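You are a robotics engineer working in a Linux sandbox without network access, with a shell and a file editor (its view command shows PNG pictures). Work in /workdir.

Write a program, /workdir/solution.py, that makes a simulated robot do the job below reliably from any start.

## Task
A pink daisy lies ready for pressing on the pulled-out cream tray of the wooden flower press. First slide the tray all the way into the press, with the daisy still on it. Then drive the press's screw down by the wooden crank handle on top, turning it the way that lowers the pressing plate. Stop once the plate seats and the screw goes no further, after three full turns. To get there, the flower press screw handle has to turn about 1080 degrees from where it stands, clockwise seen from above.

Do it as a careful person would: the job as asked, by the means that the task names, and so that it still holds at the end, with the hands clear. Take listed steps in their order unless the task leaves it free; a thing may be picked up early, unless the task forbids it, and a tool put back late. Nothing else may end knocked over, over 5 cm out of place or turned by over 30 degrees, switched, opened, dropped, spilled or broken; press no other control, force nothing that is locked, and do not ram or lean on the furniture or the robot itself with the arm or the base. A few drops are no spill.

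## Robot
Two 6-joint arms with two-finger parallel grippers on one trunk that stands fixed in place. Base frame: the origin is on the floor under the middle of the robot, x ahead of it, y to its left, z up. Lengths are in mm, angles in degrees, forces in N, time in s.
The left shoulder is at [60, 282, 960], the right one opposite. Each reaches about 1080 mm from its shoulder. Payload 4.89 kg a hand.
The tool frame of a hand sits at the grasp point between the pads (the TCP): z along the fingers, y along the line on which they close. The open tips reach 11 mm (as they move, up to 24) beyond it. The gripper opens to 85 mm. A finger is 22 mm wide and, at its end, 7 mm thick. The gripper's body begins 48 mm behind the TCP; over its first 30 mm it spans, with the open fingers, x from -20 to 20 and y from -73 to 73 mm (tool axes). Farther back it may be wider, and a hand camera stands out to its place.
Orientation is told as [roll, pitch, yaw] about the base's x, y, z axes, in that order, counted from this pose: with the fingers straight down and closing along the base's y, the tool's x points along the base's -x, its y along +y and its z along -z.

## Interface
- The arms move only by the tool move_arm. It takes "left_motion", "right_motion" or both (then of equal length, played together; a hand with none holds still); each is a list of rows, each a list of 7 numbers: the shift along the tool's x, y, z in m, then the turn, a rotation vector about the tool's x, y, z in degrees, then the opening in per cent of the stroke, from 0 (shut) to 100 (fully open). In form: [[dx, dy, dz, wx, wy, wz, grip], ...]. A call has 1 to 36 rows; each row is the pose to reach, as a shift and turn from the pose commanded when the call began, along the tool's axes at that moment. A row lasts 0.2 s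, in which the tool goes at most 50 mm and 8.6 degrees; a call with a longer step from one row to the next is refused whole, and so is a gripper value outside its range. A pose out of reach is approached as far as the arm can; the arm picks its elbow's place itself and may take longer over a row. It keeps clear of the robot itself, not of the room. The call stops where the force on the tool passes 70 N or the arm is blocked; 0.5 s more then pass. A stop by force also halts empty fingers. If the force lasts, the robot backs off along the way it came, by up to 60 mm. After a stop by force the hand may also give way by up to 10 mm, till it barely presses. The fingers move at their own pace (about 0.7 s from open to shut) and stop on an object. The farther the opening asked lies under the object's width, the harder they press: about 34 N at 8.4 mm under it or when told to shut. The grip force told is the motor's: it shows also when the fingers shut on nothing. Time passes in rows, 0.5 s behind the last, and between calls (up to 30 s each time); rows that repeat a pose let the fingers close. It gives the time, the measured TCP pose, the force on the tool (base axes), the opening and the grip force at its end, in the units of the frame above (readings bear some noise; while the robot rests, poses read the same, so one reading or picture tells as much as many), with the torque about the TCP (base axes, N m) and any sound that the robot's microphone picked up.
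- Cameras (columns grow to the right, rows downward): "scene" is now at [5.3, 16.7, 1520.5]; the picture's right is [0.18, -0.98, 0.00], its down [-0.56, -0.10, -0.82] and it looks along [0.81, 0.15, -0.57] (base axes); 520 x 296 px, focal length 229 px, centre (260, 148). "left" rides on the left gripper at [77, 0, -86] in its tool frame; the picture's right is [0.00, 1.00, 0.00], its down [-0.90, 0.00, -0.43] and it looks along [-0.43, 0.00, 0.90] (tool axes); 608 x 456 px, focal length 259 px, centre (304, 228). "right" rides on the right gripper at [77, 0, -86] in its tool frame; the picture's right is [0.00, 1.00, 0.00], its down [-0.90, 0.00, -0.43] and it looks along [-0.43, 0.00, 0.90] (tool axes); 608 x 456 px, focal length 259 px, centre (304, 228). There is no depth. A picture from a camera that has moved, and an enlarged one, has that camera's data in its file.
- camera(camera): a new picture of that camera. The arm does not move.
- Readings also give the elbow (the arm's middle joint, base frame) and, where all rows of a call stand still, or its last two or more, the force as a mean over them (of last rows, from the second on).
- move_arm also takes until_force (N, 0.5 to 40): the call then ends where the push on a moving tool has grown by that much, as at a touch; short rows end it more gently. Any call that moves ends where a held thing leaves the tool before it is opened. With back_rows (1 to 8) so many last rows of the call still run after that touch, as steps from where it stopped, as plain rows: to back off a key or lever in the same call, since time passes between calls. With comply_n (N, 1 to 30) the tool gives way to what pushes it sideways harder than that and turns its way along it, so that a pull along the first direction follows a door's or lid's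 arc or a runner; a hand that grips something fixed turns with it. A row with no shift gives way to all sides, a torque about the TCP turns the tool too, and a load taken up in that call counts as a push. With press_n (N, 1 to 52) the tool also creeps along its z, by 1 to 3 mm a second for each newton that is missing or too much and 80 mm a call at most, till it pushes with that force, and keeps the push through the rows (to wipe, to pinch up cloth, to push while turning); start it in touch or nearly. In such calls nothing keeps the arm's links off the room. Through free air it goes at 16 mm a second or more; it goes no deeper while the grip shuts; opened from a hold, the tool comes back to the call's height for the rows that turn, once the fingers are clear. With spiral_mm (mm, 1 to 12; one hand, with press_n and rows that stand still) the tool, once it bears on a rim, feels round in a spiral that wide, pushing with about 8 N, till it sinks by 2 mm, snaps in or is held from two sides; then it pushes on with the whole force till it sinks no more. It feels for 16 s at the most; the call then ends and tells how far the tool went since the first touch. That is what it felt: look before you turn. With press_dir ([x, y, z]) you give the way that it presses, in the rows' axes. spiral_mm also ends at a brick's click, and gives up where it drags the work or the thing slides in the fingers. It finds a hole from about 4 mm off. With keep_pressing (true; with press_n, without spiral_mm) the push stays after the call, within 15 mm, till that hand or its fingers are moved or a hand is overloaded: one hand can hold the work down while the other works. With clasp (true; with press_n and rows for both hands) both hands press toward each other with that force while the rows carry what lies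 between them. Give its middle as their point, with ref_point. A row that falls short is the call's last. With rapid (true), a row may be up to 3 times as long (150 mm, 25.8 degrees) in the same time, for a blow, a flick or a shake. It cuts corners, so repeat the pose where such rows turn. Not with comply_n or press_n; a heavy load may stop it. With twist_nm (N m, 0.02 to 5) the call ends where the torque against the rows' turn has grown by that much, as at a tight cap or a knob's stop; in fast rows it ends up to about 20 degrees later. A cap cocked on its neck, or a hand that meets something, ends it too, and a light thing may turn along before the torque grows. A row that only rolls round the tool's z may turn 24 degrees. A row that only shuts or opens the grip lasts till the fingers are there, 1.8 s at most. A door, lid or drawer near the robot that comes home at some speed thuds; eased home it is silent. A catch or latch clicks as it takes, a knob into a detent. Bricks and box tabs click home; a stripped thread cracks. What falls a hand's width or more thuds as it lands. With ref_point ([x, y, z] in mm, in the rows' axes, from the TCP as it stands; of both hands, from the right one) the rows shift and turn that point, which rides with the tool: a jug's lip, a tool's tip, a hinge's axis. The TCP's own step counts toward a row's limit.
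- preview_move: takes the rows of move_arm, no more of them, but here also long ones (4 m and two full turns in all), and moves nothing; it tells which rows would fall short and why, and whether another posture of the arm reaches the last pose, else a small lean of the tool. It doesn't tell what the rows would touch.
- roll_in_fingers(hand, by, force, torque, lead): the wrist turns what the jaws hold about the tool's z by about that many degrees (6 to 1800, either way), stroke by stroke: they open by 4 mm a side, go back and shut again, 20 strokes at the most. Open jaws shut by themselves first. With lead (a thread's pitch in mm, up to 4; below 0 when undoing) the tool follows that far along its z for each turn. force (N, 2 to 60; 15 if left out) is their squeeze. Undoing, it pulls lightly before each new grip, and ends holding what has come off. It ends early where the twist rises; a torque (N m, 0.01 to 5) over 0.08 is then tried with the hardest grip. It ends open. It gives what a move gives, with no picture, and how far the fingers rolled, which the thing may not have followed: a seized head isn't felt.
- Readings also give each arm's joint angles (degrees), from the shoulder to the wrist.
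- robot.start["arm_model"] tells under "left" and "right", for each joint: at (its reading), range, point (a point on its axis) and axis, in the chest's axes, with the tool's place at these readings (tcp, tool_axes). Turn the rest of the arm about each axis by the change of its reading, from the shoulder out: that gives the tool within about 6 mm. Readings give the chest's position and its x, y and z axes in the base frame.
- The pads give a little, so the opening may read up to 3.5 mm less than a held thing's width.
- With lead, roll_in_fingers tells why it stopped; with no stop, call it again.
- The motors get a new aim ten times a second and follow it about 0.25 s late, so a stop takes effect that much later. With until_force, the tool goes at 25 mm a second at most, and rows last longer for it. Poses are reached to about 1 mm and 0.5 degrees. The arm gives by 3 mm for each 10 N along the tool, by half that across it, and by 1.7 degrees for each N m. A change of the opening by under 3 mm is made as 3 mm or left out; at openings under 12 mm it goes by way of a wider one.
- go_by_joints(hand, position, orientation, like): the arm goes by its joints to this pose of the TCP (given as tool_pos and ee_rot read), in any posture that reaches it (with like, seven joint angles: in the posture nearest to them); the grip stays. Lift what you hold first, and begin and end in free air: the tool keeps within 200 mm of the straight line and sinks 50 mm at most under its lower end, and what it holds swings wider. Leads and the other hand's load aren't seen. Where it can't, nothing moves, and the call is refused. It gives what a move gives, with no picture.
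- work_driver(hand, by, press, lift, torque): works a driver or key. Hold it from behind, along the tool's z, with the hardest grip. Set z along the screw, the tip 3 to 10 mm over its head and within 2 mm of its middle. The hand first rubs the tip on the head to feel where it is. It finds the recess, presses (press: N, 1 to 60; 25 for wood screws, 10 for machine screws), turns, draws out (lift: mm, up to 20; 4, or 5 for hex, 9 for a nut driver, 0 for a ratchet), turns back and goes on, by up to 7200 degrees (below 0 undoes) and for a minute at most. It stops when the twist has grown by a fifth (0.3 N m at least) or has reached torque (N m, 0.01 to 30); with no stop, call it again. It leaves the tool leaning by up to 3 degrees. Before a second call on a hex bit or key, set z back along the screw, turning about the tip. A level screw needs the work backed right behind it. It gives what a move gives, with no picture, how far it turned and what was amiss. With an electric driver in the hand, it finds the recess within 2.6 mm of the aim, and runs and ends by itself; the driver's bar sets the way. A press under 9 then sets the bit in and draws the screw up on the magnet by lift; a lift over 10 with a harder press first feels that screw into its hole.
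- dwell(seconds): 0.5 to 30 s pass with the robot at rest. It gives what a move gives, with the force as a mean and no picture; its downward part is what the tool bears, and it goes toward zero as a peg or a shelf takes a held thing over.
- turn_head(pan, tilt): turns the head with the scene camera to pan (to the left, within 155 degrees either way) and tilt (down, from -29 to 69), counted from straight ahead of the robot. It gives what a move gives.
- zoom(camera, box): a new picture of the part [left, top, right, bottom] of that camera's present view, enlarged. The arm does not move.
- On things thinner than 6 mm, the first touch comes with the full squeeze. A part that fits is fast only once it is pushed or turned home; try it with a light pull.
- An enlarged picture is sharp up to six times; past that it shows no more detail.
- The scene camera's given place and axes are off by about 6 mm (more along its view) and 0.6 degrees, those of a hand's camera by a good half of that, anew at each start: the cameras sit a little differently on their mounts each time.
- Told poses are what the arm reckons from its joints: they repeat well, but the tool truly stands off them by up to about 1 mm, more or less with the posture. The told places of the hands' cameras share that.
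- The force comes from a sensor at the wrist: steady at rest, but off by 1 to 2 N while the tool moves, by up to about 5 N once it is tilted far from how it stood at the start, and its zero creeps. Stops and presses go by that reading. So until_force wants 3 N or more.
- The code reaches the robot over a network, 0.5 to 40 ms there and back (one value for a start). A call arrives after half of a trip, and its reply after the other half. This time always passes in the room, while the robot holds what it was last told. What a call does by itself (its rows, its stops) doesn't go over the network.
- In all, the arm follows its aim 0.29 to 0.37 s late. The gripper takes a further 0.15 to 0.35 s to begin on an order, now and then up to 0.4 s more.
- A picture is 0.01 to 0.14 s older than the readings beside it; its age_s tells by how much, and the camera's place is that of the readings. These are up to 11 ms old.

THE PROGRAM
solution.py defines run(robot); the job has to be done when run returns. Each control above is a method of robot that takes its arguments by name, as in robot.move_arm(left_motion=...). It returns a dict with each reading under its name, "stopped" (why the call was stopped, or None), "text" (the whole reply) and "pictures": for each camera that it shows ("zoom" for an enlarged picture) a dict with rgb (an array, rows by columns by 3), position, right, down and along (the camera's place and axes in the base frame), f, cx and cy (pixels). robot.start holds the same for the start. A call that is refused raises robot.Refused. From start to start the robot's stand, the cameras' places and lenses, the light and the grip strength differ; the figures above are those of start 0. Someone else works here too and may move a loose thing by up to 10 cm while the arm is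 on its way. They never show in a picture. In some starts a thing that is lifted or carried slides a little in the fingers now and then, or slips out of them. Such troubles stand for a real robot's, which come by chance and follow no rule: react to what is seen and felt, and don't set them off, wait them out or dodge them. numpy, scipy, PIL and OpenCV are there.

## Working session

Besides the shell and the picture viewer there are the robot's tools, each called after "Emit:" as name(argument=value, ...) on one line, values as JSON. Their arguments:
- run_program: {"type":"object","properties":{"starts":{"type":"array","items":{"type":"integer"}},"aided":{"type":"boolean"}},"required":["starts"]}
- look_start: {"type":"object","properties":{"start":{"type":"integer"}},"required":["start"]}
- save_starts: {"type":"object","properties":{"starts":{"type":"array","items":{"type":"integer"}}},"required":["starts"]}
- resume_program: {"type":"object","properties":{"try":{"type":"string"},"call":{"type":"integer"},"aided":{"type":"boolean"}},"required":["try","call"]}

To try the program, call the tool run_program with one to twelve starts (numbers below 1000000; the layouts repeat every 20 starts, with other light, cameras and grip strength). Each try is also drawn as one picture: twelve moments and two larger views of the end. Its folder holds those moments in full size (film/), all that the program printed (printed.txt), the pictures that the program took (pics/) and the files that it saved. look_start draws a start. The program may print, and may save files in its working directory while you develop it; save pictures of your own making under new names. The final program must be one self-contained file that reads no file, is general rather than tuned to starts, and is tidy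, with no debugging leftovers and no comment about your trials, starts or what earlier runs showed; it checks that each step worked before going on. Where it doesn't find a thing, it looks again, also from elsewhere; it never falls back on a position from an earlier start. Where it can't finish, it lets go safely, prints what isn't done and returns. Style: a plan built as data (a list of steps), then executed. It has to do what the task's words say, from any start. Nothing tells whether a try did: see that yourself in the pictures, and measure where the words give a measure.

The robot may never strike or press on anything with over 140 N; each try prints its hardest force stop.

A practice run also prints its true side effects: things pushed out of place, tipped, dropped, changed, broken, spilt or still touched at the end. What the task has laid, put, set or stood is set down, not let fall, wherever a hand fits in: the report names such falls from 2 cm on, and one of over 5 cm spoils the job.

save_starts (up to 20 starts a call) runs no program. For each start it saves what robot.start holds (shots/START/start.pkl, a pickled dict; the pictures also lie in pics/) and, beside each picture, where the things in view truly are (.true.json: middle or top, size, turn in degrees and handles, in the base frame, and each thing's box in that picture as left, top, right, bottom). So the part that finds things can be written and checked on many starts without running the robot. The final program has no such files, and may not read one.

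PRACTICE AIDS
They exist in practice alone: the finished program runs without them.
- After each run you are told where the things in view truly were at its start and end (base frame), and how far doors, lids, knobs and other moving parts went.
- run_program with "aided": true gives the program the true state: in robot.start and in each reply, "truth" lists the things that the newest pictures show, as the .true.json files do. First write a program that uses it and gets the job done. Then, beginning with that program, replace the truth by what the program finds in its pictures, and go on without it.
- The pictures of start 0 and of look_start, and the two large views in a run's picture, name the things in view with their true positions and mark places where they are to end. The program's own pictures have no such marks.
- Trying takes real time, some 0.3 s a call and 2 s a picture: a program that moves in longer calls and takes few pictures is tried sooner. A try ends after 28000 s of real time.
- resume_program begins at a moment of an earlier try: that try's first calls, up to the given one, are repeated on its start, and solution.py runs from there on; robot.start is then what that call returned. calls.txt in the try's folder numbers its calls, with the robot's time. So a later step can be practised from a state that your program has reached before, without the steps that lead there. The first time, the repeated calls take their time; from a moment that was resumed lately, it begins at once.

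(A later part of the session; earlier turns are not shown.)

View /workdir/work/scenes0.png

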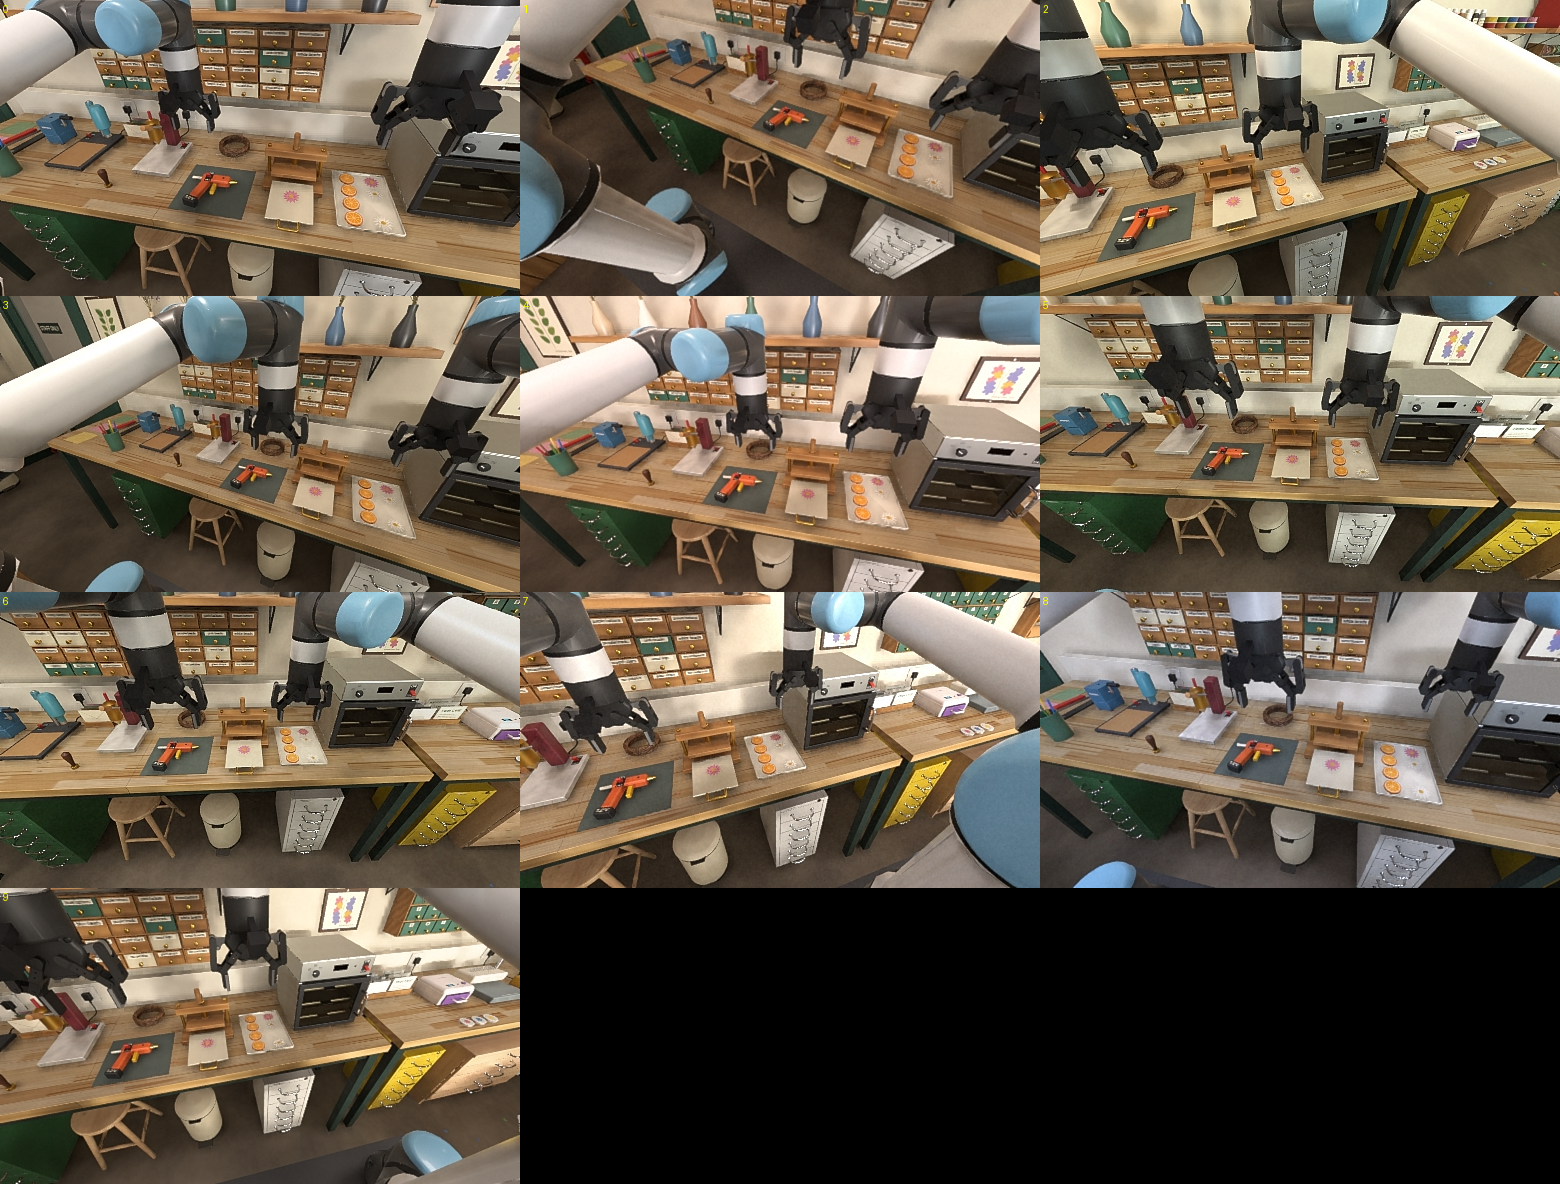

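View /workdir/work/scenes1.png

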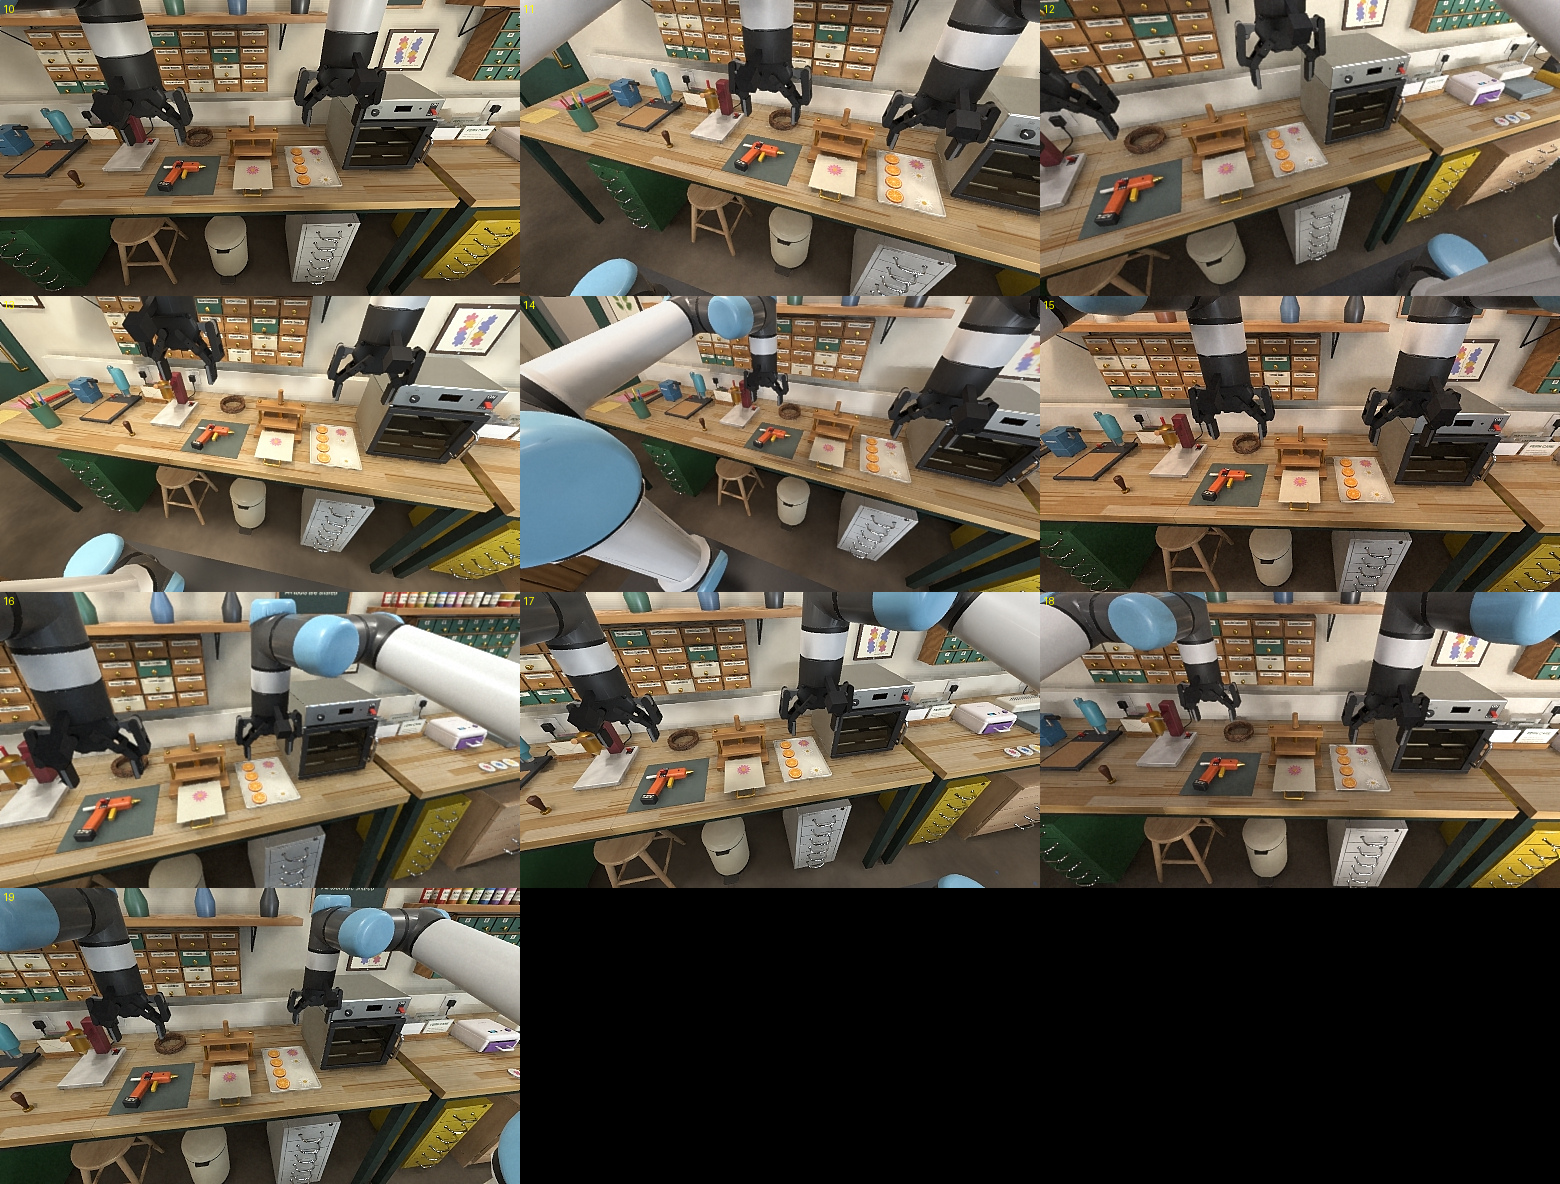

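```bash
cd /workdir; cat > work/common.py <<'EOF'
import numpy as np, pickle
from scipy.spatial.transform import Rotation as Rot
R0=np.diag([-1.,1.,-1.])
def rot(rpy): return Rot.from_euler('xyz',rpy,degrees=True).as_matrix()@R0
class Arm:
    def __init__(s,robot,side):
        s.r=robot; s.side=side; s.last=robot.start; s.grip=100
        s.p=np.array(robot.start[side+'_tool_pos']); s.R=rot(robot.start[side+'_ee_rot'])
    def sync(s):
        s.p=np.array(s.last[s.side+'_tool_pos']); s.R=rot(s.last[s.side+'_ee_rot'])
    def rows(s,poses):
        out=[]
        for p,R,g in poses:
            out.append([*map(float,s.R.T@(p-s.p)/1000),*map(float,Rot.from_matrix(s.R.T@R).as_rotvec(degrees=True)),float(g)])
        return out
    def play(s,poses,**kw):
        s.last=s.r.move_arm(**{s.side+'_motion':s.rows(poses)},**kw)
        if s.last['stopped']: s.sync()
        else: s.p,s.R=np.array(poses[-1][0],float),poses[-1][1]
        s.grip=poses[-1][2]
        return s.last
    def go(s,p,R=None,g=None,step=35,hold=0,**kw):
        p=np.array(p,float); R=s.R if R is None else R; g=s.grip if g is None else g
        w=Rot.from_matrix(s.R.T@R).as_rotvec()
        n=int(max(1,np.ceil(np.linalg.norm(p-s.p)/step),np.ceil(np.degrees(np.linalg.norm(w))/7)))
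        poses=[(s.p+(p-s.p)*k/n,s.R@Rot.from_rotvec(w*k/n).as_matrix(),g) for k in range(1,n+1)]
        poses+=[poses[-1]]*hold
        for i in range(0,len(poses),36):
            r=s.play(poses[i:i+36],**kw)
            if r['stopped']: break
        return r
def brief(r,side):
    return (r['t'],r[side+'_tool_pos'],r[side+'_ee_rot'],'F',r[side+'_force'],'T',r[side+'_wrist_torque'],'w',r[side+'_width'],r[side+'_grip_force'],r['stopped'])
EOF
cat work/common.py > solution.py; cat >> solution.py <<'EOF'
def run(robot):
    r=robot.turn_head(pan=2,tilt=35); print(r['text'], list(r['pictures']))
    r=robot.zoom(camera='scene',box=[215,120,305,240]); print(r['text'], r['pictures']['zoom']['rgb'].shape)
    r=robot.turn_head(pan=2,tilt=5)
    r=robot.turn_head(pan=2,tilt=35)
    L=Arm(robot,'left'); R=Arm(robot,'right')
    r=R.go([350,-300,1320]); print(r['text'],list(r['pictures']))
    r=L.go([480,20,1250]); print(r['text'],list(r['pictures']))
    r=robot.camera(camera='left')
    r=L.go([560,20,1230]); r=robot.camera(camera='left')
    r=robot.zoom(camera='left',box=[204,130,404,330]); print(r['text'], r['pictures']['zoom']['rgb'].shape)
    r=L.go([450,20,1100]); r=robot.camera(camera='left')
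    r=L.go([470,20,1080],rot([0,-35,0])); print(r['text']); r=robot.camera(camera='left')
    r=L.go([470,160,1130],rot([0,-35,-35])); print(r['text']); r=robot.camera(camera='left')
    r=L.go([470,160,1230],rot([0,0,0]))
EOF
```

```text
(no output)
```

Emit:
run_program(starts=[0], aided=true)

```text
start 0: the program ran to its end; ended at 16 s after 17 calls; force stops 0; side effects: none; picture: runs/002_start0/film.png
truly, at the start (base frame, mm): flower press blotter tray middle [544.0, 20.0, 929.0], slid to 130.0 (shut 0.0, open 130.0); flower press screw handle middle [651.0, 20.0, 1102.0], turned to 0.0 degrees (shut 0.0, open 1080.0); glue gun power switch middle [604.0, 330.0, 946.0], turned to -22.0 degrees (shut -22.0, open 22.0); glue gun trigger middle [564.0, 301.0, 919.0], slid to -0.0 (shut 0.0, open 12.0); glue gun middle [553.0, 311.0, 919.0], turned -90.0 degrees; wax melter lever middle [640.0, 548.0, 1105.0], turned to -0.0 degrees (shut 0.0, open 35.0); silicone mat middle [584.0, 300.0, 901.0], turned -90.0 degrees; dehydrator heat dial middle [581.0, -415.0, 1178.0], turned to 0.0 degrees (shut 0.0, open 120.0); pink daisy middle [564.0, 20.0, 934.0], turned -180.0 degrees; flower press platen middle [694.0, 20.0, 967.0], slid to 0.0 (shut 0.0, open 24.0); flower press middle [694.0, 20.0, 977.0], turned -90.0 degrees; orange slice middle [529.0, -185.0, 907.0], turned -180.0 degrees
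truly, at the end (base frame, mm): flower press blotter tray middle [544.0, 20.0, 929.0], slid to 130.0 (shut 0.0, open 130.0); flower press screw handle middle [651.0, 20.0, 1102.0], turned to 0.0 degrees (shut 0.0, open 1080.0); dehydrator heat dial middle [581.0, -415.0, 1178.0], turned to 0.0 degrees (shut 0.0, open 120.0); pink daisy middle [564.0, 20.0, 934.0], turned -180.0 degrees; glue gun trigger middle [564.0, 301.0, 919.0], slid to -0.0 (shut 0.0, open 12.0); glue gun power switch middle [604.0, 330.0, 946.0], turned to -22.0 degrees (shut -22.0, open 22.0); glue gun middle [553.0, 311.0, 919.0], turned -90.0 degrees; flower press platen middle [694.0, 20.0, 967.0], slid to 0.0 (shut 0.0, open 24.0); silicone mat middle [584.0, 300.0, 901.0], turned -90.0 degrees; flower press middle [694.0, 20.0, 977.0], turned -90.0 degrees; dehydrator power switch middle [583.0, -625.0, 1176.0], turned to -22.0 degrees (shut -22.0, open 22.0); dehydrator door middle [584.0, -522.0, 1024.0], turned to 0.0 degrees (shut 0.0, open 105.0); wax melter lever middle [640.0, 548.0, 1105.0], turned to -0.0 degrees (shut 0.0, open 35.0)
truly, parts that move: flower press blotter tray slides from 0 (shut) to 130 (open) mm: 130 at the start, 130 to 130 on the way, 130 at the end; flower press screw handle turns from 0 (shut) to 1080 (open) degrees: 0 at the start, 0 to 0 on the way, 0 at the end; glue gun power switch turns from -22 (shut) to 22 (open) degrees: -22 at the start, -22 to -22 on the way, -22 at the end; glue gun trigger slides from 0 (shut) to 12 (open) mm: -0 at the start, -0 to -0 on the way, -0 at the end; wax melter lever turns from 0 (shut) to 35 (open) degrees: -0 at the start, -0 to -0 on the way, -0 at the end; dehydrator heat dial turns from 0 (shut) to 120 (open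) degrees: 0 at the start, 0 to 0 on the way, 0 at the end; flower press platen slides from 0 (shut) to 24 (open) mm: 0 at the start, 0 to 0 on the way, 0 at the end; dehydrator door turns from 0 (shut) to 105 (open) degrees: 0 at the start, 0 to 0 on the way, 0 at the end
about the tool's z of: [170.0, -170.0]
chest position: [-0.0, 0.0, 959.9]
chest axes: [[1.0, 0.0, 0.0], [0.0, 1.0, 0.0], [0.0, 0.0, 1.0]]
head pan, tilt: [2.0, 35.1] []
t: 7.6
left_tool_pos: [480.0, 19.7, 1250.4]
left_ee_rot: [0.1, 0.0, 0.0]
left_force: [0.0, -0.3, -0.2]
left_wrist_torque: [0.04, 0.01, 0.0]
left_width: 85.1
left_grip_force: 0.0
left_joint angles: [30.3, 12.3, 0.0, 60.3, 72.5, 90.1, 30.3]
left_elbow: [135.0, 368.1, 1374.9]
right_tool_pos: [349.5, -300.1, 1319.5]
right_ee_rot: [0.1, 0.1, -0.1]
right_force: [-0.6, 0.2, 0.0]
right_wrist_torque: [-0.04, -0.12, 0.01]
right_width: 85.1
right_grip_force: 0.0
right_joint angles: [-2.8, -20.8, 0.0, 79.4, 58.5, 89.9, -2.8]
right_elbow: [-91.0, -406.1, 1356.9]
left joints allow a turn about the tool's z of: [200.0, -140.0]
chest position: [-0.0, -0.1, 959.9]
chest axes: [[1.0, -0.0001, 0.0], [0.0001, 1.0, 0.0], [0.0, 0.0, 1.0]]
head pan, tilt: [2.0, 35.1] []
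2.28 times; it has an f, cx and cy of its own (456, 608, 3)
t: 12.2
left_tool_pos: [469.9, 20.0, 1080.3]
left_ee_rot: [0.2, -34.8, -0.2]
left_force: [1.5, 0.1, -0.3]
left_wrist_torque: [-0.03, 0.16, -0.04]
left_width: 85.1
left_grip_force: 0.1
left_joint angles: [39.7, 2.1, 0.0, 110.8, 141.0, 111.4, 34.2]
left_elbow: [68.0, 405.0, 1385.0]
right_tool_pos: [349.5, -299.9, 1319.5]
right_ee_rot: [0.1, 0.1, 0.0]
right_force: [0.1, 0.1, 0.1]
right_wrist_torque: [-0.03, 0.0, 0.0]
right_width: 85.1
right_grip_force: 0.0
right_joint angles: [-2.9, -20.8, 0.0, 79.4, 58.5, 89.9, -2.8]
right_elbow: [-90.1, -405.0, 1356.9]
left joints allow a turn about the tool's z of: [210.0, -140.0]
chest position: [-0.0, 0.0, 959.9]
chest axes: [[1.0, 0.0, 0.0], [0.0, 1.0, 0.0], [0.0, 0.0, 1.0]]
head pan, tilt: [2.0, 35.1]
t: 13.9
left_tool_pos: [469.8, 159.8, 1130.5]
left_ee_rot: [-0.3, -35.2, -34.8]
left_force: [1.0, -0.6, -1.7]
left_wrist_torque: [-0.03, 0.03, -0.03]
left_width: 85.1
left_grip_force: 0.1
left_joint angles: [8.5, -20.5, 0.0, 122.7, 134.5, 74.9, -22.1]
left_elbow: [-87.9, 435.1, 1358.1]
right_tool_pos: [349.6, -299.9, 1319.5]
right_ee_rot: [0.1, 0.1, 0.0]
right_force: [0.0, -0.3, 0.0]
right_wrist_torque: [0.03, -0.01, 0.0]
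right_width: 85.1
right_grip_force: 0.0
right_joint angles: [-2.9, -20.8, 0.0, 79.4, 58.5, 89.9, -2.8]
right_elbow: [-90.1, -405.0, 1356.9]
left joints allow a turn about the tool's z of: [150.0, -190.0]
chest position: [-0.0, 0.0, 959.9]
chest axes: [[1.0, 0.0001, 0.0], [-0.0001, 1.0, 0.0], [0.0, 0.0, 1.0]]
head pan, tilt: [2.0, 35.1]
```

```bash
cd /workdir; ls -R runs/002_start0; cat runs/002_start0/calls.txt; head -60 runs/002_start0/printed.txt
```

```text
runs/002_start0:
calls.txt
film
film.png
pics
printed.txt
solution.py

runs/002_start0/film:
00_0s.png
01_0s.png
02_5s.png
03_5s.png
04_5s.png
05_11s.png
06_11s.png
07_16s.png
08_16s.png
09_16s.png
10_16s.png
11_16s.png

runs/002_start0/pics:
000_left.json
000_left.png
000_right.json
000_right.png
000_scene.json
000_scene.png
002_zoom.json
002_zoom.png
008_left.json
008_left.png
010_left.json
010_left.png
011_zoom.json
011_zoom.png
014_left.json
014_left.png
016_left.json
016_left.png
018_left.json
018_left.png
1 1.1 s turn_head
2 1.1 s zoom
3 2.5 s turn_head
4 3.9 s turn_head
5 5.3 s move_arm
6 7.6 s move_arm
7 7.6 s camera
8 8.8 s move_arm
9 8.8 s camera
10 8.9 s zoom
11 10.5 s move_arm
12 10.5 s camera
13 12.2 s move_arm
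14 12.2 s camera
15 13.9 s move_arm
16 13.9 s camera
17 16.2 s move_arm
t: 1.1
left_tool_pos: [482.2, 285.5, 1225.7]
left_ee_rot: [0.0, 0.0, 0.0]
left_force: [0.1, 0.0, -0.1]
left_wrist_torque: [-0.01, 0.02, 0.0]
left_width: 85.1
left_grip_force: 0.0
left_joint angles: [0.1, -8.1, 0.0, 85.3, 77.1, 90.0, 0.1]
left_elbow: [-0.1, 413.0, 1381.1]
right_tool_pos: [352.0, -163.4, 1311.8]
right_ee_rot: [0.1, 0.1, 0.0]
right_force: [0.0, 0.1, 0.0]
right_wrist_torque: [-0.02, 0.0, 0.0]
right_width: 85.1
right_grip_force: 0.0
right_joint angles: [21.1, -11.5, 0.0, 74.6, 63.1, 89.9, 21.1]
right_elbow: [-21.9, -444.2, 1376.0]
chest position: [-0.0, 0.0, 959.9]
chest axes: [[1.0, 0.0, 0.0], [0.0, 1.0, 0.0], [0.0, 0.0, 1.0]]
head pan, tilt: [2.1, 35.0] []
2.47 times; it has an f, cx and cy of its own (296, 520, 3)
t: 5.3
left_tool_pos: [482.3, 285.4, 1225.7]
left_ee_rot: [0.0, 0.0, 0.0]
left_force: [0.0, 0.1, -0.1]
left_wrist_torque: [-0.01, 0.0, 0.0]
left_width: 85.1
left_grip_force: 0.1
left_joint angles: [0.1, -8.1, 0.0, 85.3, 77.1, 90.0, 0.1]
left_elbow: [-0.1, 413.0, 1381.1]
right_tool_pos: [349.4, -300.0, 1319.6]
right_ee_rot: [0.3, 0.0, 0.0]
right_force: [0.1, 0.7, 0.1]
right_wrist_torque: [-0.11, 0.0, 0.01]
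right_width: 85.1
right_grip_force: 0.1
right_joint angles: [-3.0, -20.9, 0.0, 79.4, 58.5, 89.7, -3.0]
right_elbow: [-90.9, -405.0, 1356.9]
right joints allow a turn about the tool's z of: [170.0, -170.0]
chest position: [-0.0, 0.0, 959.9]
chest axes: [[1.0, 0.0, 0.0], [0.0, 1.0, 0.0], [0.0, 0.0, 1.0]]
head pan, tilt: [2.0, 35.1] []
t: 7.6
left_tool_pos: [480.0, 19.7, 1250.4]
left_ee_rot: [0.1, 0.0, 0.0]
left_force: [0.0, -0.3, -0.2]
left_wrist_torque: [0.04, 0.01, 0.0]
left_width: 85.1
left_grip_force: 0.0
left_joint angles: [30.3, 12.3, 0.0, 60.3, 72.5, 90.1, 30.3]
left_elbow: [135.0, 368.1, 1374.9]
right_tool_pos: [349.5, -300.1, 1319.5]
right_ee_rot: [0.1, 0.1, -0.1]
right_force: [-0.6, 0.2, 0.0]
right_wrist_torque: [-0.04, -0.12, 0.01]
right_width: 85.1
right_grip_force: 0.0
right_joint angles: [-2.8, -20.8, 0.0, 79.4, 58.5, 89.9, -2.8]
right_elbow: [-91.0, -406.1, 1356.9]
left joints allow a turn about the tool's z of: [200.0, -140.0]
```

View /workdir/runs/002_start0/film.png

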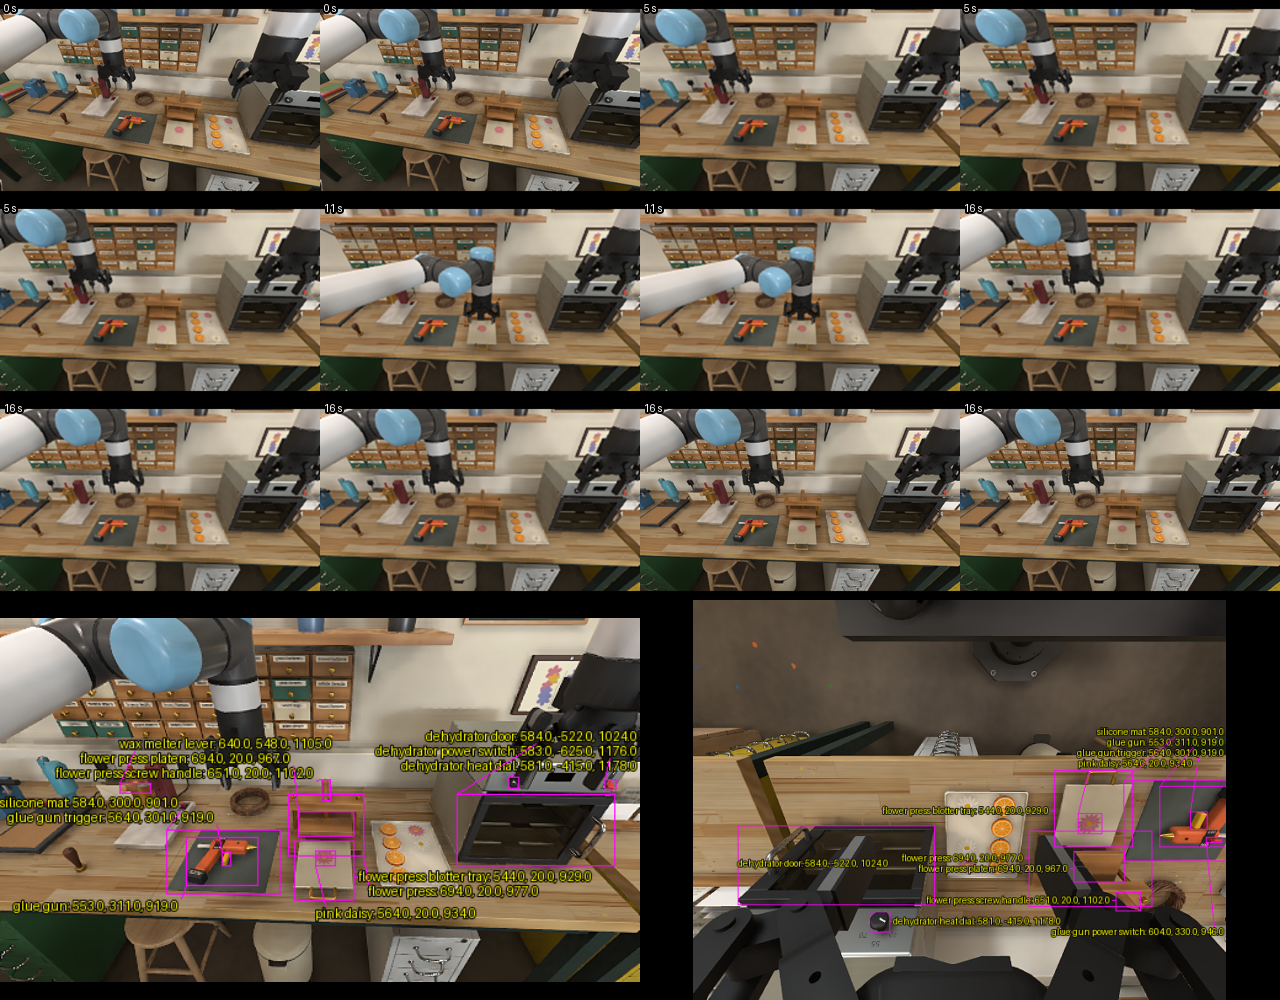

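```bash
cd /workdir; cat > work/mont.py <<'EOF'
import sys
from PIL import Image, ImageDraw
out=sys.argv[1]; cols=int(sys.argv[2]); fs=sys.argv[3:]
ims=[Image.open(f).convert('RGB') for f in fs]
w=max(i.width for i in ims); h=max(i.height for i in ims)
M=Image.new('RGB',(w*cols,h*((len(ims)+cols-1)//cols)))
for k,(i,f) in enumerate(zip(ims,fs)):
    ImageDraw.Draw(i).text((3,3),f[-34:],fill='yellow'); M.paste(i,((k%cols)*w,(k//cols)*h))
M.save(out)
EOF
P=runs/002_start0/pics; python3 work/mont.py work/m.png 3 $P/002_zoom.png $P/008_left.png $P/010_left.png $P/011_zoom.png $P/014_left.png $P/016_left.png $P/018_left.png; cat $P/002_zoom.json $P/011_zoom.json
```

```text
{"position": [6.8, 3.5, 1520.5], "right": [0.0374, -0.9993, 0.0], "down": [-0.573, -0.0215, -0.8192], "along": [0.8187, 0.0307, -0.5734], "f": 565.1, "cx": 260.0, "cy": 69.1, "age_s": 0.033}{"position": [482.3, 20.7, 1316.8], "right": [0.0011, 1.0, 0.0001], "down": [0.9031, -0.0011, 0.4294], "along": [0.4294, -0.0004, -0.9031], "f": 591.0, "cx": 304.0, "cy": 223.4, "age_s": 0.013}
```

View /workdir/work/m.png

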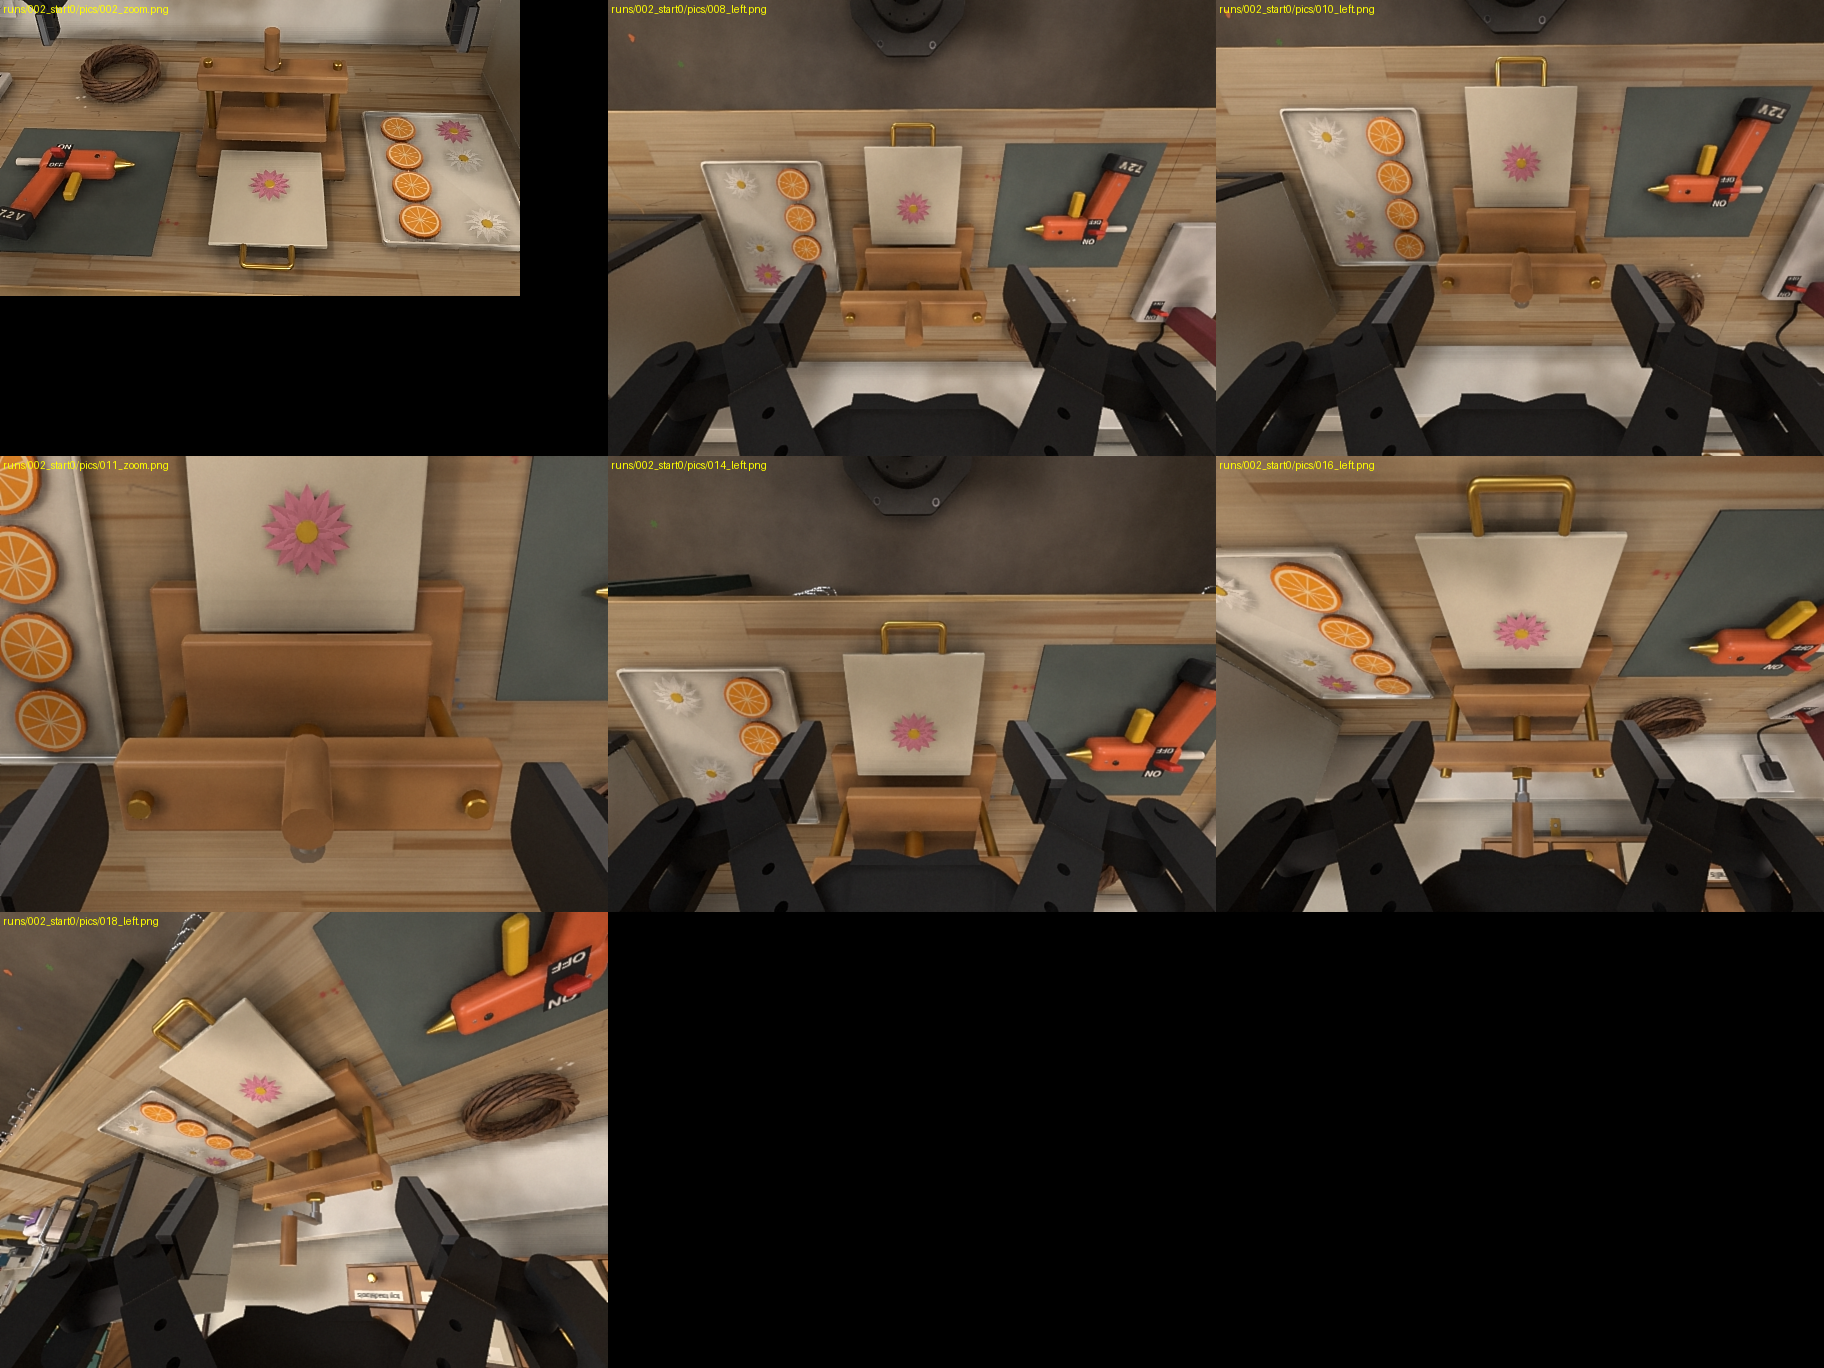

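```bash
cd /workdir; cat > work/geo.py <<'EOF'
import numpy as np, json, cv2
from PIL import Image
def load(f):
    d=json.load(open(f+'.json')); 
    for k in('position','right','down','along'): d[k]=np.array(d[k])
    d['rgb']=np.array(Image.open(f+'.png').convert('RGB')); return d
def ray(c,u,v):
    d=c['along']+c['right']*(u-c['cx'])/c['f']+c['down']*(v-c['cy'])/c['f']; return d/np.linalg.norm(d)
def onz(c,u,v,z):
    d=ray(c,u,v); return c['position']+d*(z-c['position'][2])/d[2]
def proj(c,P):
    q=np.asarray(P,float)-c['position']; w=q@c['along']
    return np.stack([c['cx']+c['f']*(q@c['right'])/w,c['cy']+c['f']*(q@c['down'])/w],-1)
def tri(obs):
    A=np.zeros((3,3));b=np.zeros(3)
    for c,u,v in obs:
        d=ray(c,u,v);M=np.eye(3)-np.outer(d,d);A+=M;b+=M@c['position']
    return np.linalg.solve(A,b)
def ortho(c,z,x0,x1,y0,y1,s):
    X,Y=np.meshgrid(np.arange(x0,x1,1/s),np.arange(y0,y1,1/s),indexing='ij')
    uv=proj(c,np.stack([X,Y,np.full_like(X,z)],-1)).astype(np.float32)
    return cv2.remap(c['rgb'],uv[...,0]-.5,uv[...,1]-.5,cv2.INTER_CUBIC)
EOF
python3 - <<'EOF'
import sys; sys.path.insert(0,'work')
from geo import *
P='runs/002_start0/pics/'
a=load(P+'014_left'); b=load(P+'010_left'); c=load(P+'016_left'); z=load(P+'011_zoom'); e=load(P+'018_left'); s=load(P+'002_zoom')
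print('tray corners',[onz(a,u-608,v-456,932).round(1) for u,v in[(843,654),(984,653),(857,775),(970,775)]])
print('handle',[onz(a,u-608,v-456,929).round(1) for u,v in[(881,624),(945,624),(913,621),(913,627)]])
print('nuts',tri([(z,140,804-456),(c,1446-1216,775-456),(s,338,66)]),tri([(z,476,804-456),(c,1599-1216,775-456),(s,208,63),(e,377,1187-912)]))
print('grip top',tri([(z,308,828-456),(e,288,1263-912),(s,272,31)]))
print('grip bottom',tri([(e,289,1217-912),(c,1522-1216,803-456)]))
im=Image.fromarray(e['rgb']).crop((220,230,420,380)).resize((1000,750),Image.BICUBIC); im.save('work/m.png')
EOF
```

```text
tray corners [array([459.3, -51.2, 932. ]), array([458.3,  94.1, 932. ]), array([625.5, -52.1, 932. ]), array([625.7,  95.7, 932. ])]
handle [array([429.1, -10.8, 929. ]), array([429.2,  52.7, 929. ]), array([426.2,  21. , 929. ]), array([432.1,  21. , 929. ])]
nuts [ 693.48819819  -77.20279478 1045.12371961] [ 691.02102622  114.54977968 1047.00395844]
grip top [ 637.13504524   17.38244747 1135.16751198]
grip bottom [ 632.93682303   21.76541103 1083.03142668]
```

View /workdir/work/m.png

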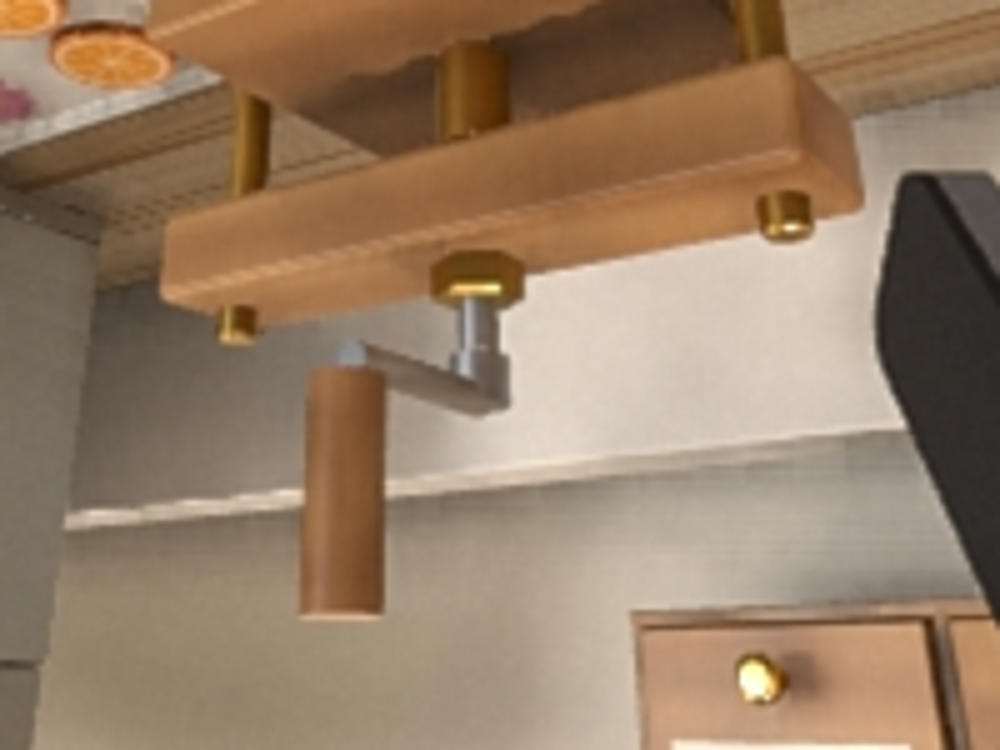

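```bash
cd /workdir; cat work/common.py > solution.py; cat >> solution.py <<'EOF'
def truth(r):
    return {t['name']:t for t in r.get('truth',[])}
def run(robot):
    T=truth(robot.start); print(list(T))
    pv=np.array(T['flower press screw handle']['pivot']); print(pv)
    robot.turn_head(pan=2,tilt=35)
    L=Arm(robot,'left'); R=Arm(robot,'right')
    r=R.go([350,-300,1320])
    r=L.go([450,200,1300],rot([0,-90,0])); r=robot.camera(camera='left')
    r=L.go([450,0,1400],rot([0,-90,0])); r=robot.camera(camera='left')
    r=L.go([pv[0]-300,pv[1],1100],rot([0,-25,0])); r=robot.camera(camera='left')
    for tilt in (0,20,30,40,50):
      for yaw in (0,-25):
        poses=[(pv+[-60*np.cos(a),60*np.sin(a),45],rot([0,-tilt,yaw]),100) for a in np.radians(np.arange(0,361,30))]
        r=robot.preview_move(left_motion=L.rows(poses)); print(tilt,yaw,r['text'][:600])
    r=L.go([pv[0]-300,pv[1],1000],g=0); print(brief(r,'left'))
    r=L.go([pv[0]-305,pv[1],938],step=15,hold=2); print(brief(r,'left')); robot.camera(camera='left'); robot.zoom(camera='scene',box=[215,140,305,240])
    for k in range(16):
        r=L.go(L.p+[12,0,0],step=4,until_force=20); print(brief(r,'left'))
        if r['stopped']: print(r['text']); break
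    robot.camera(camera='left'); robot.zoom(camera='scene',box=[215,120,305,220])
    r=L.go(L.p+[-30,0,0],step=10); print(brief(r,'left'))
    r=L.go(L.p+[-30,0,230],g=100); robot.camera(camera='left')
EOF
```

```text
(no output)
```

Emit:
run_program(starts=[2], aided=true)

```text
start 2: the program ran to its end; ended at 41 s after 43 calls; force stops 0; side effects: none; picture: runs/003_start2/film.png
truly, at the start (base frame, mm): flower press blotter tray middle [644.0, 20.0, 929.0], slid to 130.0 (shut 0.0, open 130.0); flower press screw handle middle [751.0, 20.0, 1102.0], turned to 0.0 degrees (shut 0.0, open 1080.0)
truly, at the end (base frame, mm): flower press blotter tray middle [806.0, 20.0, 929.0], slid to 0.0 (shut 0.0, open 130.0); flower press screw handle middle [782.0, 20.0, 1102.0], turned to 0.1 degrees (shut 0.0, open 1080.0); flower press platen middle [825.0, 20.0, 967.0], slid to 0.0 (shut 0.0, open 24.0); flower press middle [825.0, 20.0, 977.0], turned -90.0 degrees; orange slice middle [629.0, -185.0, 907.0], turned -180.0 degrees; orange slice middle [692.0, -185.0, 907.0], turned -180.0 degrees; orange slice middle [755.0, -185.0, 907.0], turned -180.0 degrees; glue gun trigger middle [664.0, 301.0, 919.0], slid to -0.0 (shut 0.0, open 12.0); white dish middle [724.0, -230.0, 906.0], turned -90.0 degrees; dehydrator heat dial middle [681.0, -415.0, 1178.0], turned to 0.0 degrees (shut 0.0, open 120.0); orange slice middle [818.0, -185.0, 907.0], turned -180.0 degrees; glue gun power switch middle [704.0, 330.0, 946.0], turned to -22.0 degrees (shut -22.0, open 22.0); silicone mat middle [684.0, 300.0, 901.0], turned -90.0 degrees; white daisy middle [629.0, -275.0, 906.0], turned -164.0 degrees; glue gun middle [653.0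, 311.0, 919.0], turned -90.0 degrees; white daisy middle [755.0, -275.0, 906.0], turned 98.0 degrees
truly, parts that move: flower press blotter tray slides from 0 (shut) to 130 (open) mm: 130 at the start, -0 to 130 on the way, 0 at the end; flower press screw handle turns from 0 (shut) to 1080 (open) degrees: 0 at the start, 0 to 0.1 on the way, 0.1 at the end; dehydrator heat dial turns from 0 (shut) to 120 (open) degrees: 0 at the start, 0 to 0 on the way, 0 at the end; glue gun trigger slides from 0 (shut) to 12 (open) mm: -0 at the start, -0 to -0 on the way, -0 at the end; flower press platen slides from 0 (shut) to 24 (open) mm: 0 at the start, 0 to 0 on the way, 0 at the end; glue gun power switch turns from -22 (shut) to 22 (open) degrees: -22 at the start, -22 to -22 on the way, -22 at the end
ry row is in reach
20 -25 every row is in reach
30 0 every row is in reach
30 -25 every row is in reach
40 0 every row is in reach
40 -25 every row is in reach
50 0 every row is in reach
50 -25 every row is in reach
(13.9, [493.4, 20.4, 1000.3], [0.1, -24.8, 0.2], 'F', [0.3, 0.2, 1.1], 'T', [-0.05, 0.09, -0.02], 'w', 0.0, 26.7, None)
(16.0, [488.6, 20.3, 938.4], [0.0, -24.8, 0.2], 'F', [0.1, 0.4, 0.9], 'T', [-0.05, 0.06, -0.02], 'w', 0.0, 26.9, None)
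(17.4, [501.1, 19.8, 938.3], [0.0, -24.8, 0.2], 'F', [0.7, -0.3, 0.8], 'T', [0.01, 0.13, 0.01], 'w', 0.0, 27.7, None)
(18.7, [512.9, 20.5, 938.2], [0.1, -24.7, 0.2], 'F', [0.4, 0.1, 0.4], 'T', [-0.04, 0.05, -0.01], 'w', 0.0, 27.0, None)
(20.0, [524.7, 19.8, 938.3], [0.0, -24.7, 0.2], 'F', [-0.8, 0.5, 0.5], 'T', [-0.09, -0.01, -0.05], 'w', 0.0, 27.2, None)
(21.3, [536.6, 19.9, 938.2], [0.1, -24.7, 0.2], 'F', [-0.6, 0.3, -0.3], 'T', [-0.07, -0.02, -0.03], 'w', 0.0, 27.1, None)
(22.6, [549.4, 20.3, 938.2], [0.0, -24.7, 0.2], 'F', [-0.7, 0.5, -0.2], 'T', [-0.1, 0.0, -0.03], 'w', 0.0, 27.2, None)
(24.0, [560.2, 19.6, 937.7], [0.1, -24.7, 0.2], 'F', [-0.6, 0.4, -0.2], 'T', [-0.08, 0.03, -0.02], 'w', 0.0, 26.0, None)
(25.3, [573.4, 19.7, 937.8], [0.1, -24.7, 0.2], 'F', [0.0, 0.1, -0.1], 'T', [-0.04, 0.05, -0.01], 'w', 0.0, 27.0, None)
(26.6, [585.0, 20.1, 937.5], [0.1, -24.7, 0.2], 'F', [-0.5, 0.0, -0.4], 'T', [-0.03, 0.01, -0.01], 'w', 0.0, 27.2, None)
(27.9, [596.7, 19.6, 937.7], [0.1, -24.7, 0.2], 'F', [0.1, 0.3, 0.2], 'T', [-0.08, 0.1, -0.03], 'w', 0.0, 27.7, None)
(29.2, [609.0, 20.0, 938.2], [0.0, -24.7, 0.2], 'F', [-0.4, 0.0, 0.4], 'T', [-0.03, 0.04, -0.02], 'w', 0.0, 27.2, None)
(30.6, [621.1, 19.9, 937.9], [0.1, -24.7, 0.2], 'F', [-0.7, 0.6, 0.2], 'T', [-0.12, -0.05, -0.07], 'w', 0.0, 27.2, None)
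(31.9, [632.9, 20.0, 937.9], [0.0, -24.7, 0.2], 'F', [-0.2, 0.0, 0.3], 'T', [-0.06, 0.05, -0.03], 'w', 0.0, 23.2, None)
(33.2, [644.0, 19.7, 937.3], [0.1, -24.5, 0.1], 'F', [-4.5, 1.0, -0.1], 'T', [-0.07, 0.11, -0.01], 'w', 0.0, 24.3, None)
(34.5, [653.0, 19.1, 935.5], [0.1, -24.1, 0.1], 'F', [-12.8, 0.8, 0.3], 'T', [-0.06, 0.12, -0.02], 'w', 0.0, 23.9, None)
(35.8, [665.1, 19.3, 934.4], [0.1, -24.0, 0.1], 'F', [-12.4, 0.9, 0.3], 'T', [-0.13, 0.18, -0.05], 'w', 0.0, 23.9, None)
(37.1, [677.0, 19.4, 934.2], [0.1, -24.0, 0.1], 'F', [-12.2, 0.7, -0.5], 'T', [-0.08, 0.16, -0.03], 'w', 0.0, 24.0, None)
(38.7, [651.4, 19.7, 937.8], [0.0, -24.8, 0.2], 'F', [0.6, 0.2, -0.3], 'T', [-0.01, 0.05, -0.02], 'w', 0.0, 26.8, None)
```

```bash
cd /workdir; P=runs/003_start2/pics; ls $P; head -16 runs/003_start2/printed.txt; python3 work/mont.py work/m.png 3 $(ls $P/*.png | grep -v 000_)
```

```text
000_left.json
000_left.png
000_right.json
000_right.png
000_scene.json
000_scene.png
005_left.json
005_left.png
007_left.json
007_left.png
009_left.json
009_left.png
023_left.json
023_left.png
024_zoom.json
024_zoom.png
045_left.json
045_left.png
046_zoom.json
046_zoom.png
050_left.json
050_left.png
['flower press blotter tray', 'flower press screw handle']
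[ 794.   20. 1071.]
0 0 left hand would fall short: row 5, 6, 7, 8, 9, 10, 11 (row 5: joint 3 at its end (1 is at the shoulder); short by 14.0 mm and 0.0 degrees; another posture of the arm reaches the last pose)
0 -25 left hand would fall short: row 5, 6, 7, 8, 9, 10, 11 (row 5: joint 3 at its end (1 is at the shoulder); short by 14.0 mm and 0.0 degrees; another posture of the arm reaches the last pose)
20 0 every row is in reach
20 -25 every row is in reach
30 0 every row is in reach
30 -25 every row is in reach
40 0 every row is in reach
40 -25 every row is in reach
50 0 every row is in reach
50 -25 every row is in reach
(13.9, [493.4, 20.4, 1000.3], [0.1, -24.8, 0.2], 'F', [0.3, 0.2, 1.1], 'T', [-0.05, 0.09, -0.02], 'w', 0.0, 26.7, None)
(16.0, [488.6, 20.3, 938.4], [0.0, -24.8, 0.2], 'F', [0.1, 0.4, 0.9], 'T', [-0.05, 0.06, -0.02], 'w', 0.0, 26.9, None)
(17.4, [501.1, 19.8, 938.3], [0.0, -24.8, 0.2], 'F', [0.7, -0.3, 0.8], 'T', [0.01, 0.13, 0.01], 'w', 0.0, 27.7, None)
(18.7, [512.9, 20.5, 938.2], [0.1, -24.7, 0.2], 'F', [0.4, 0.1, 0.4], 'T', [-0.04, 0.05, -0.01], 'w', 0.0, 27.0, None)
```

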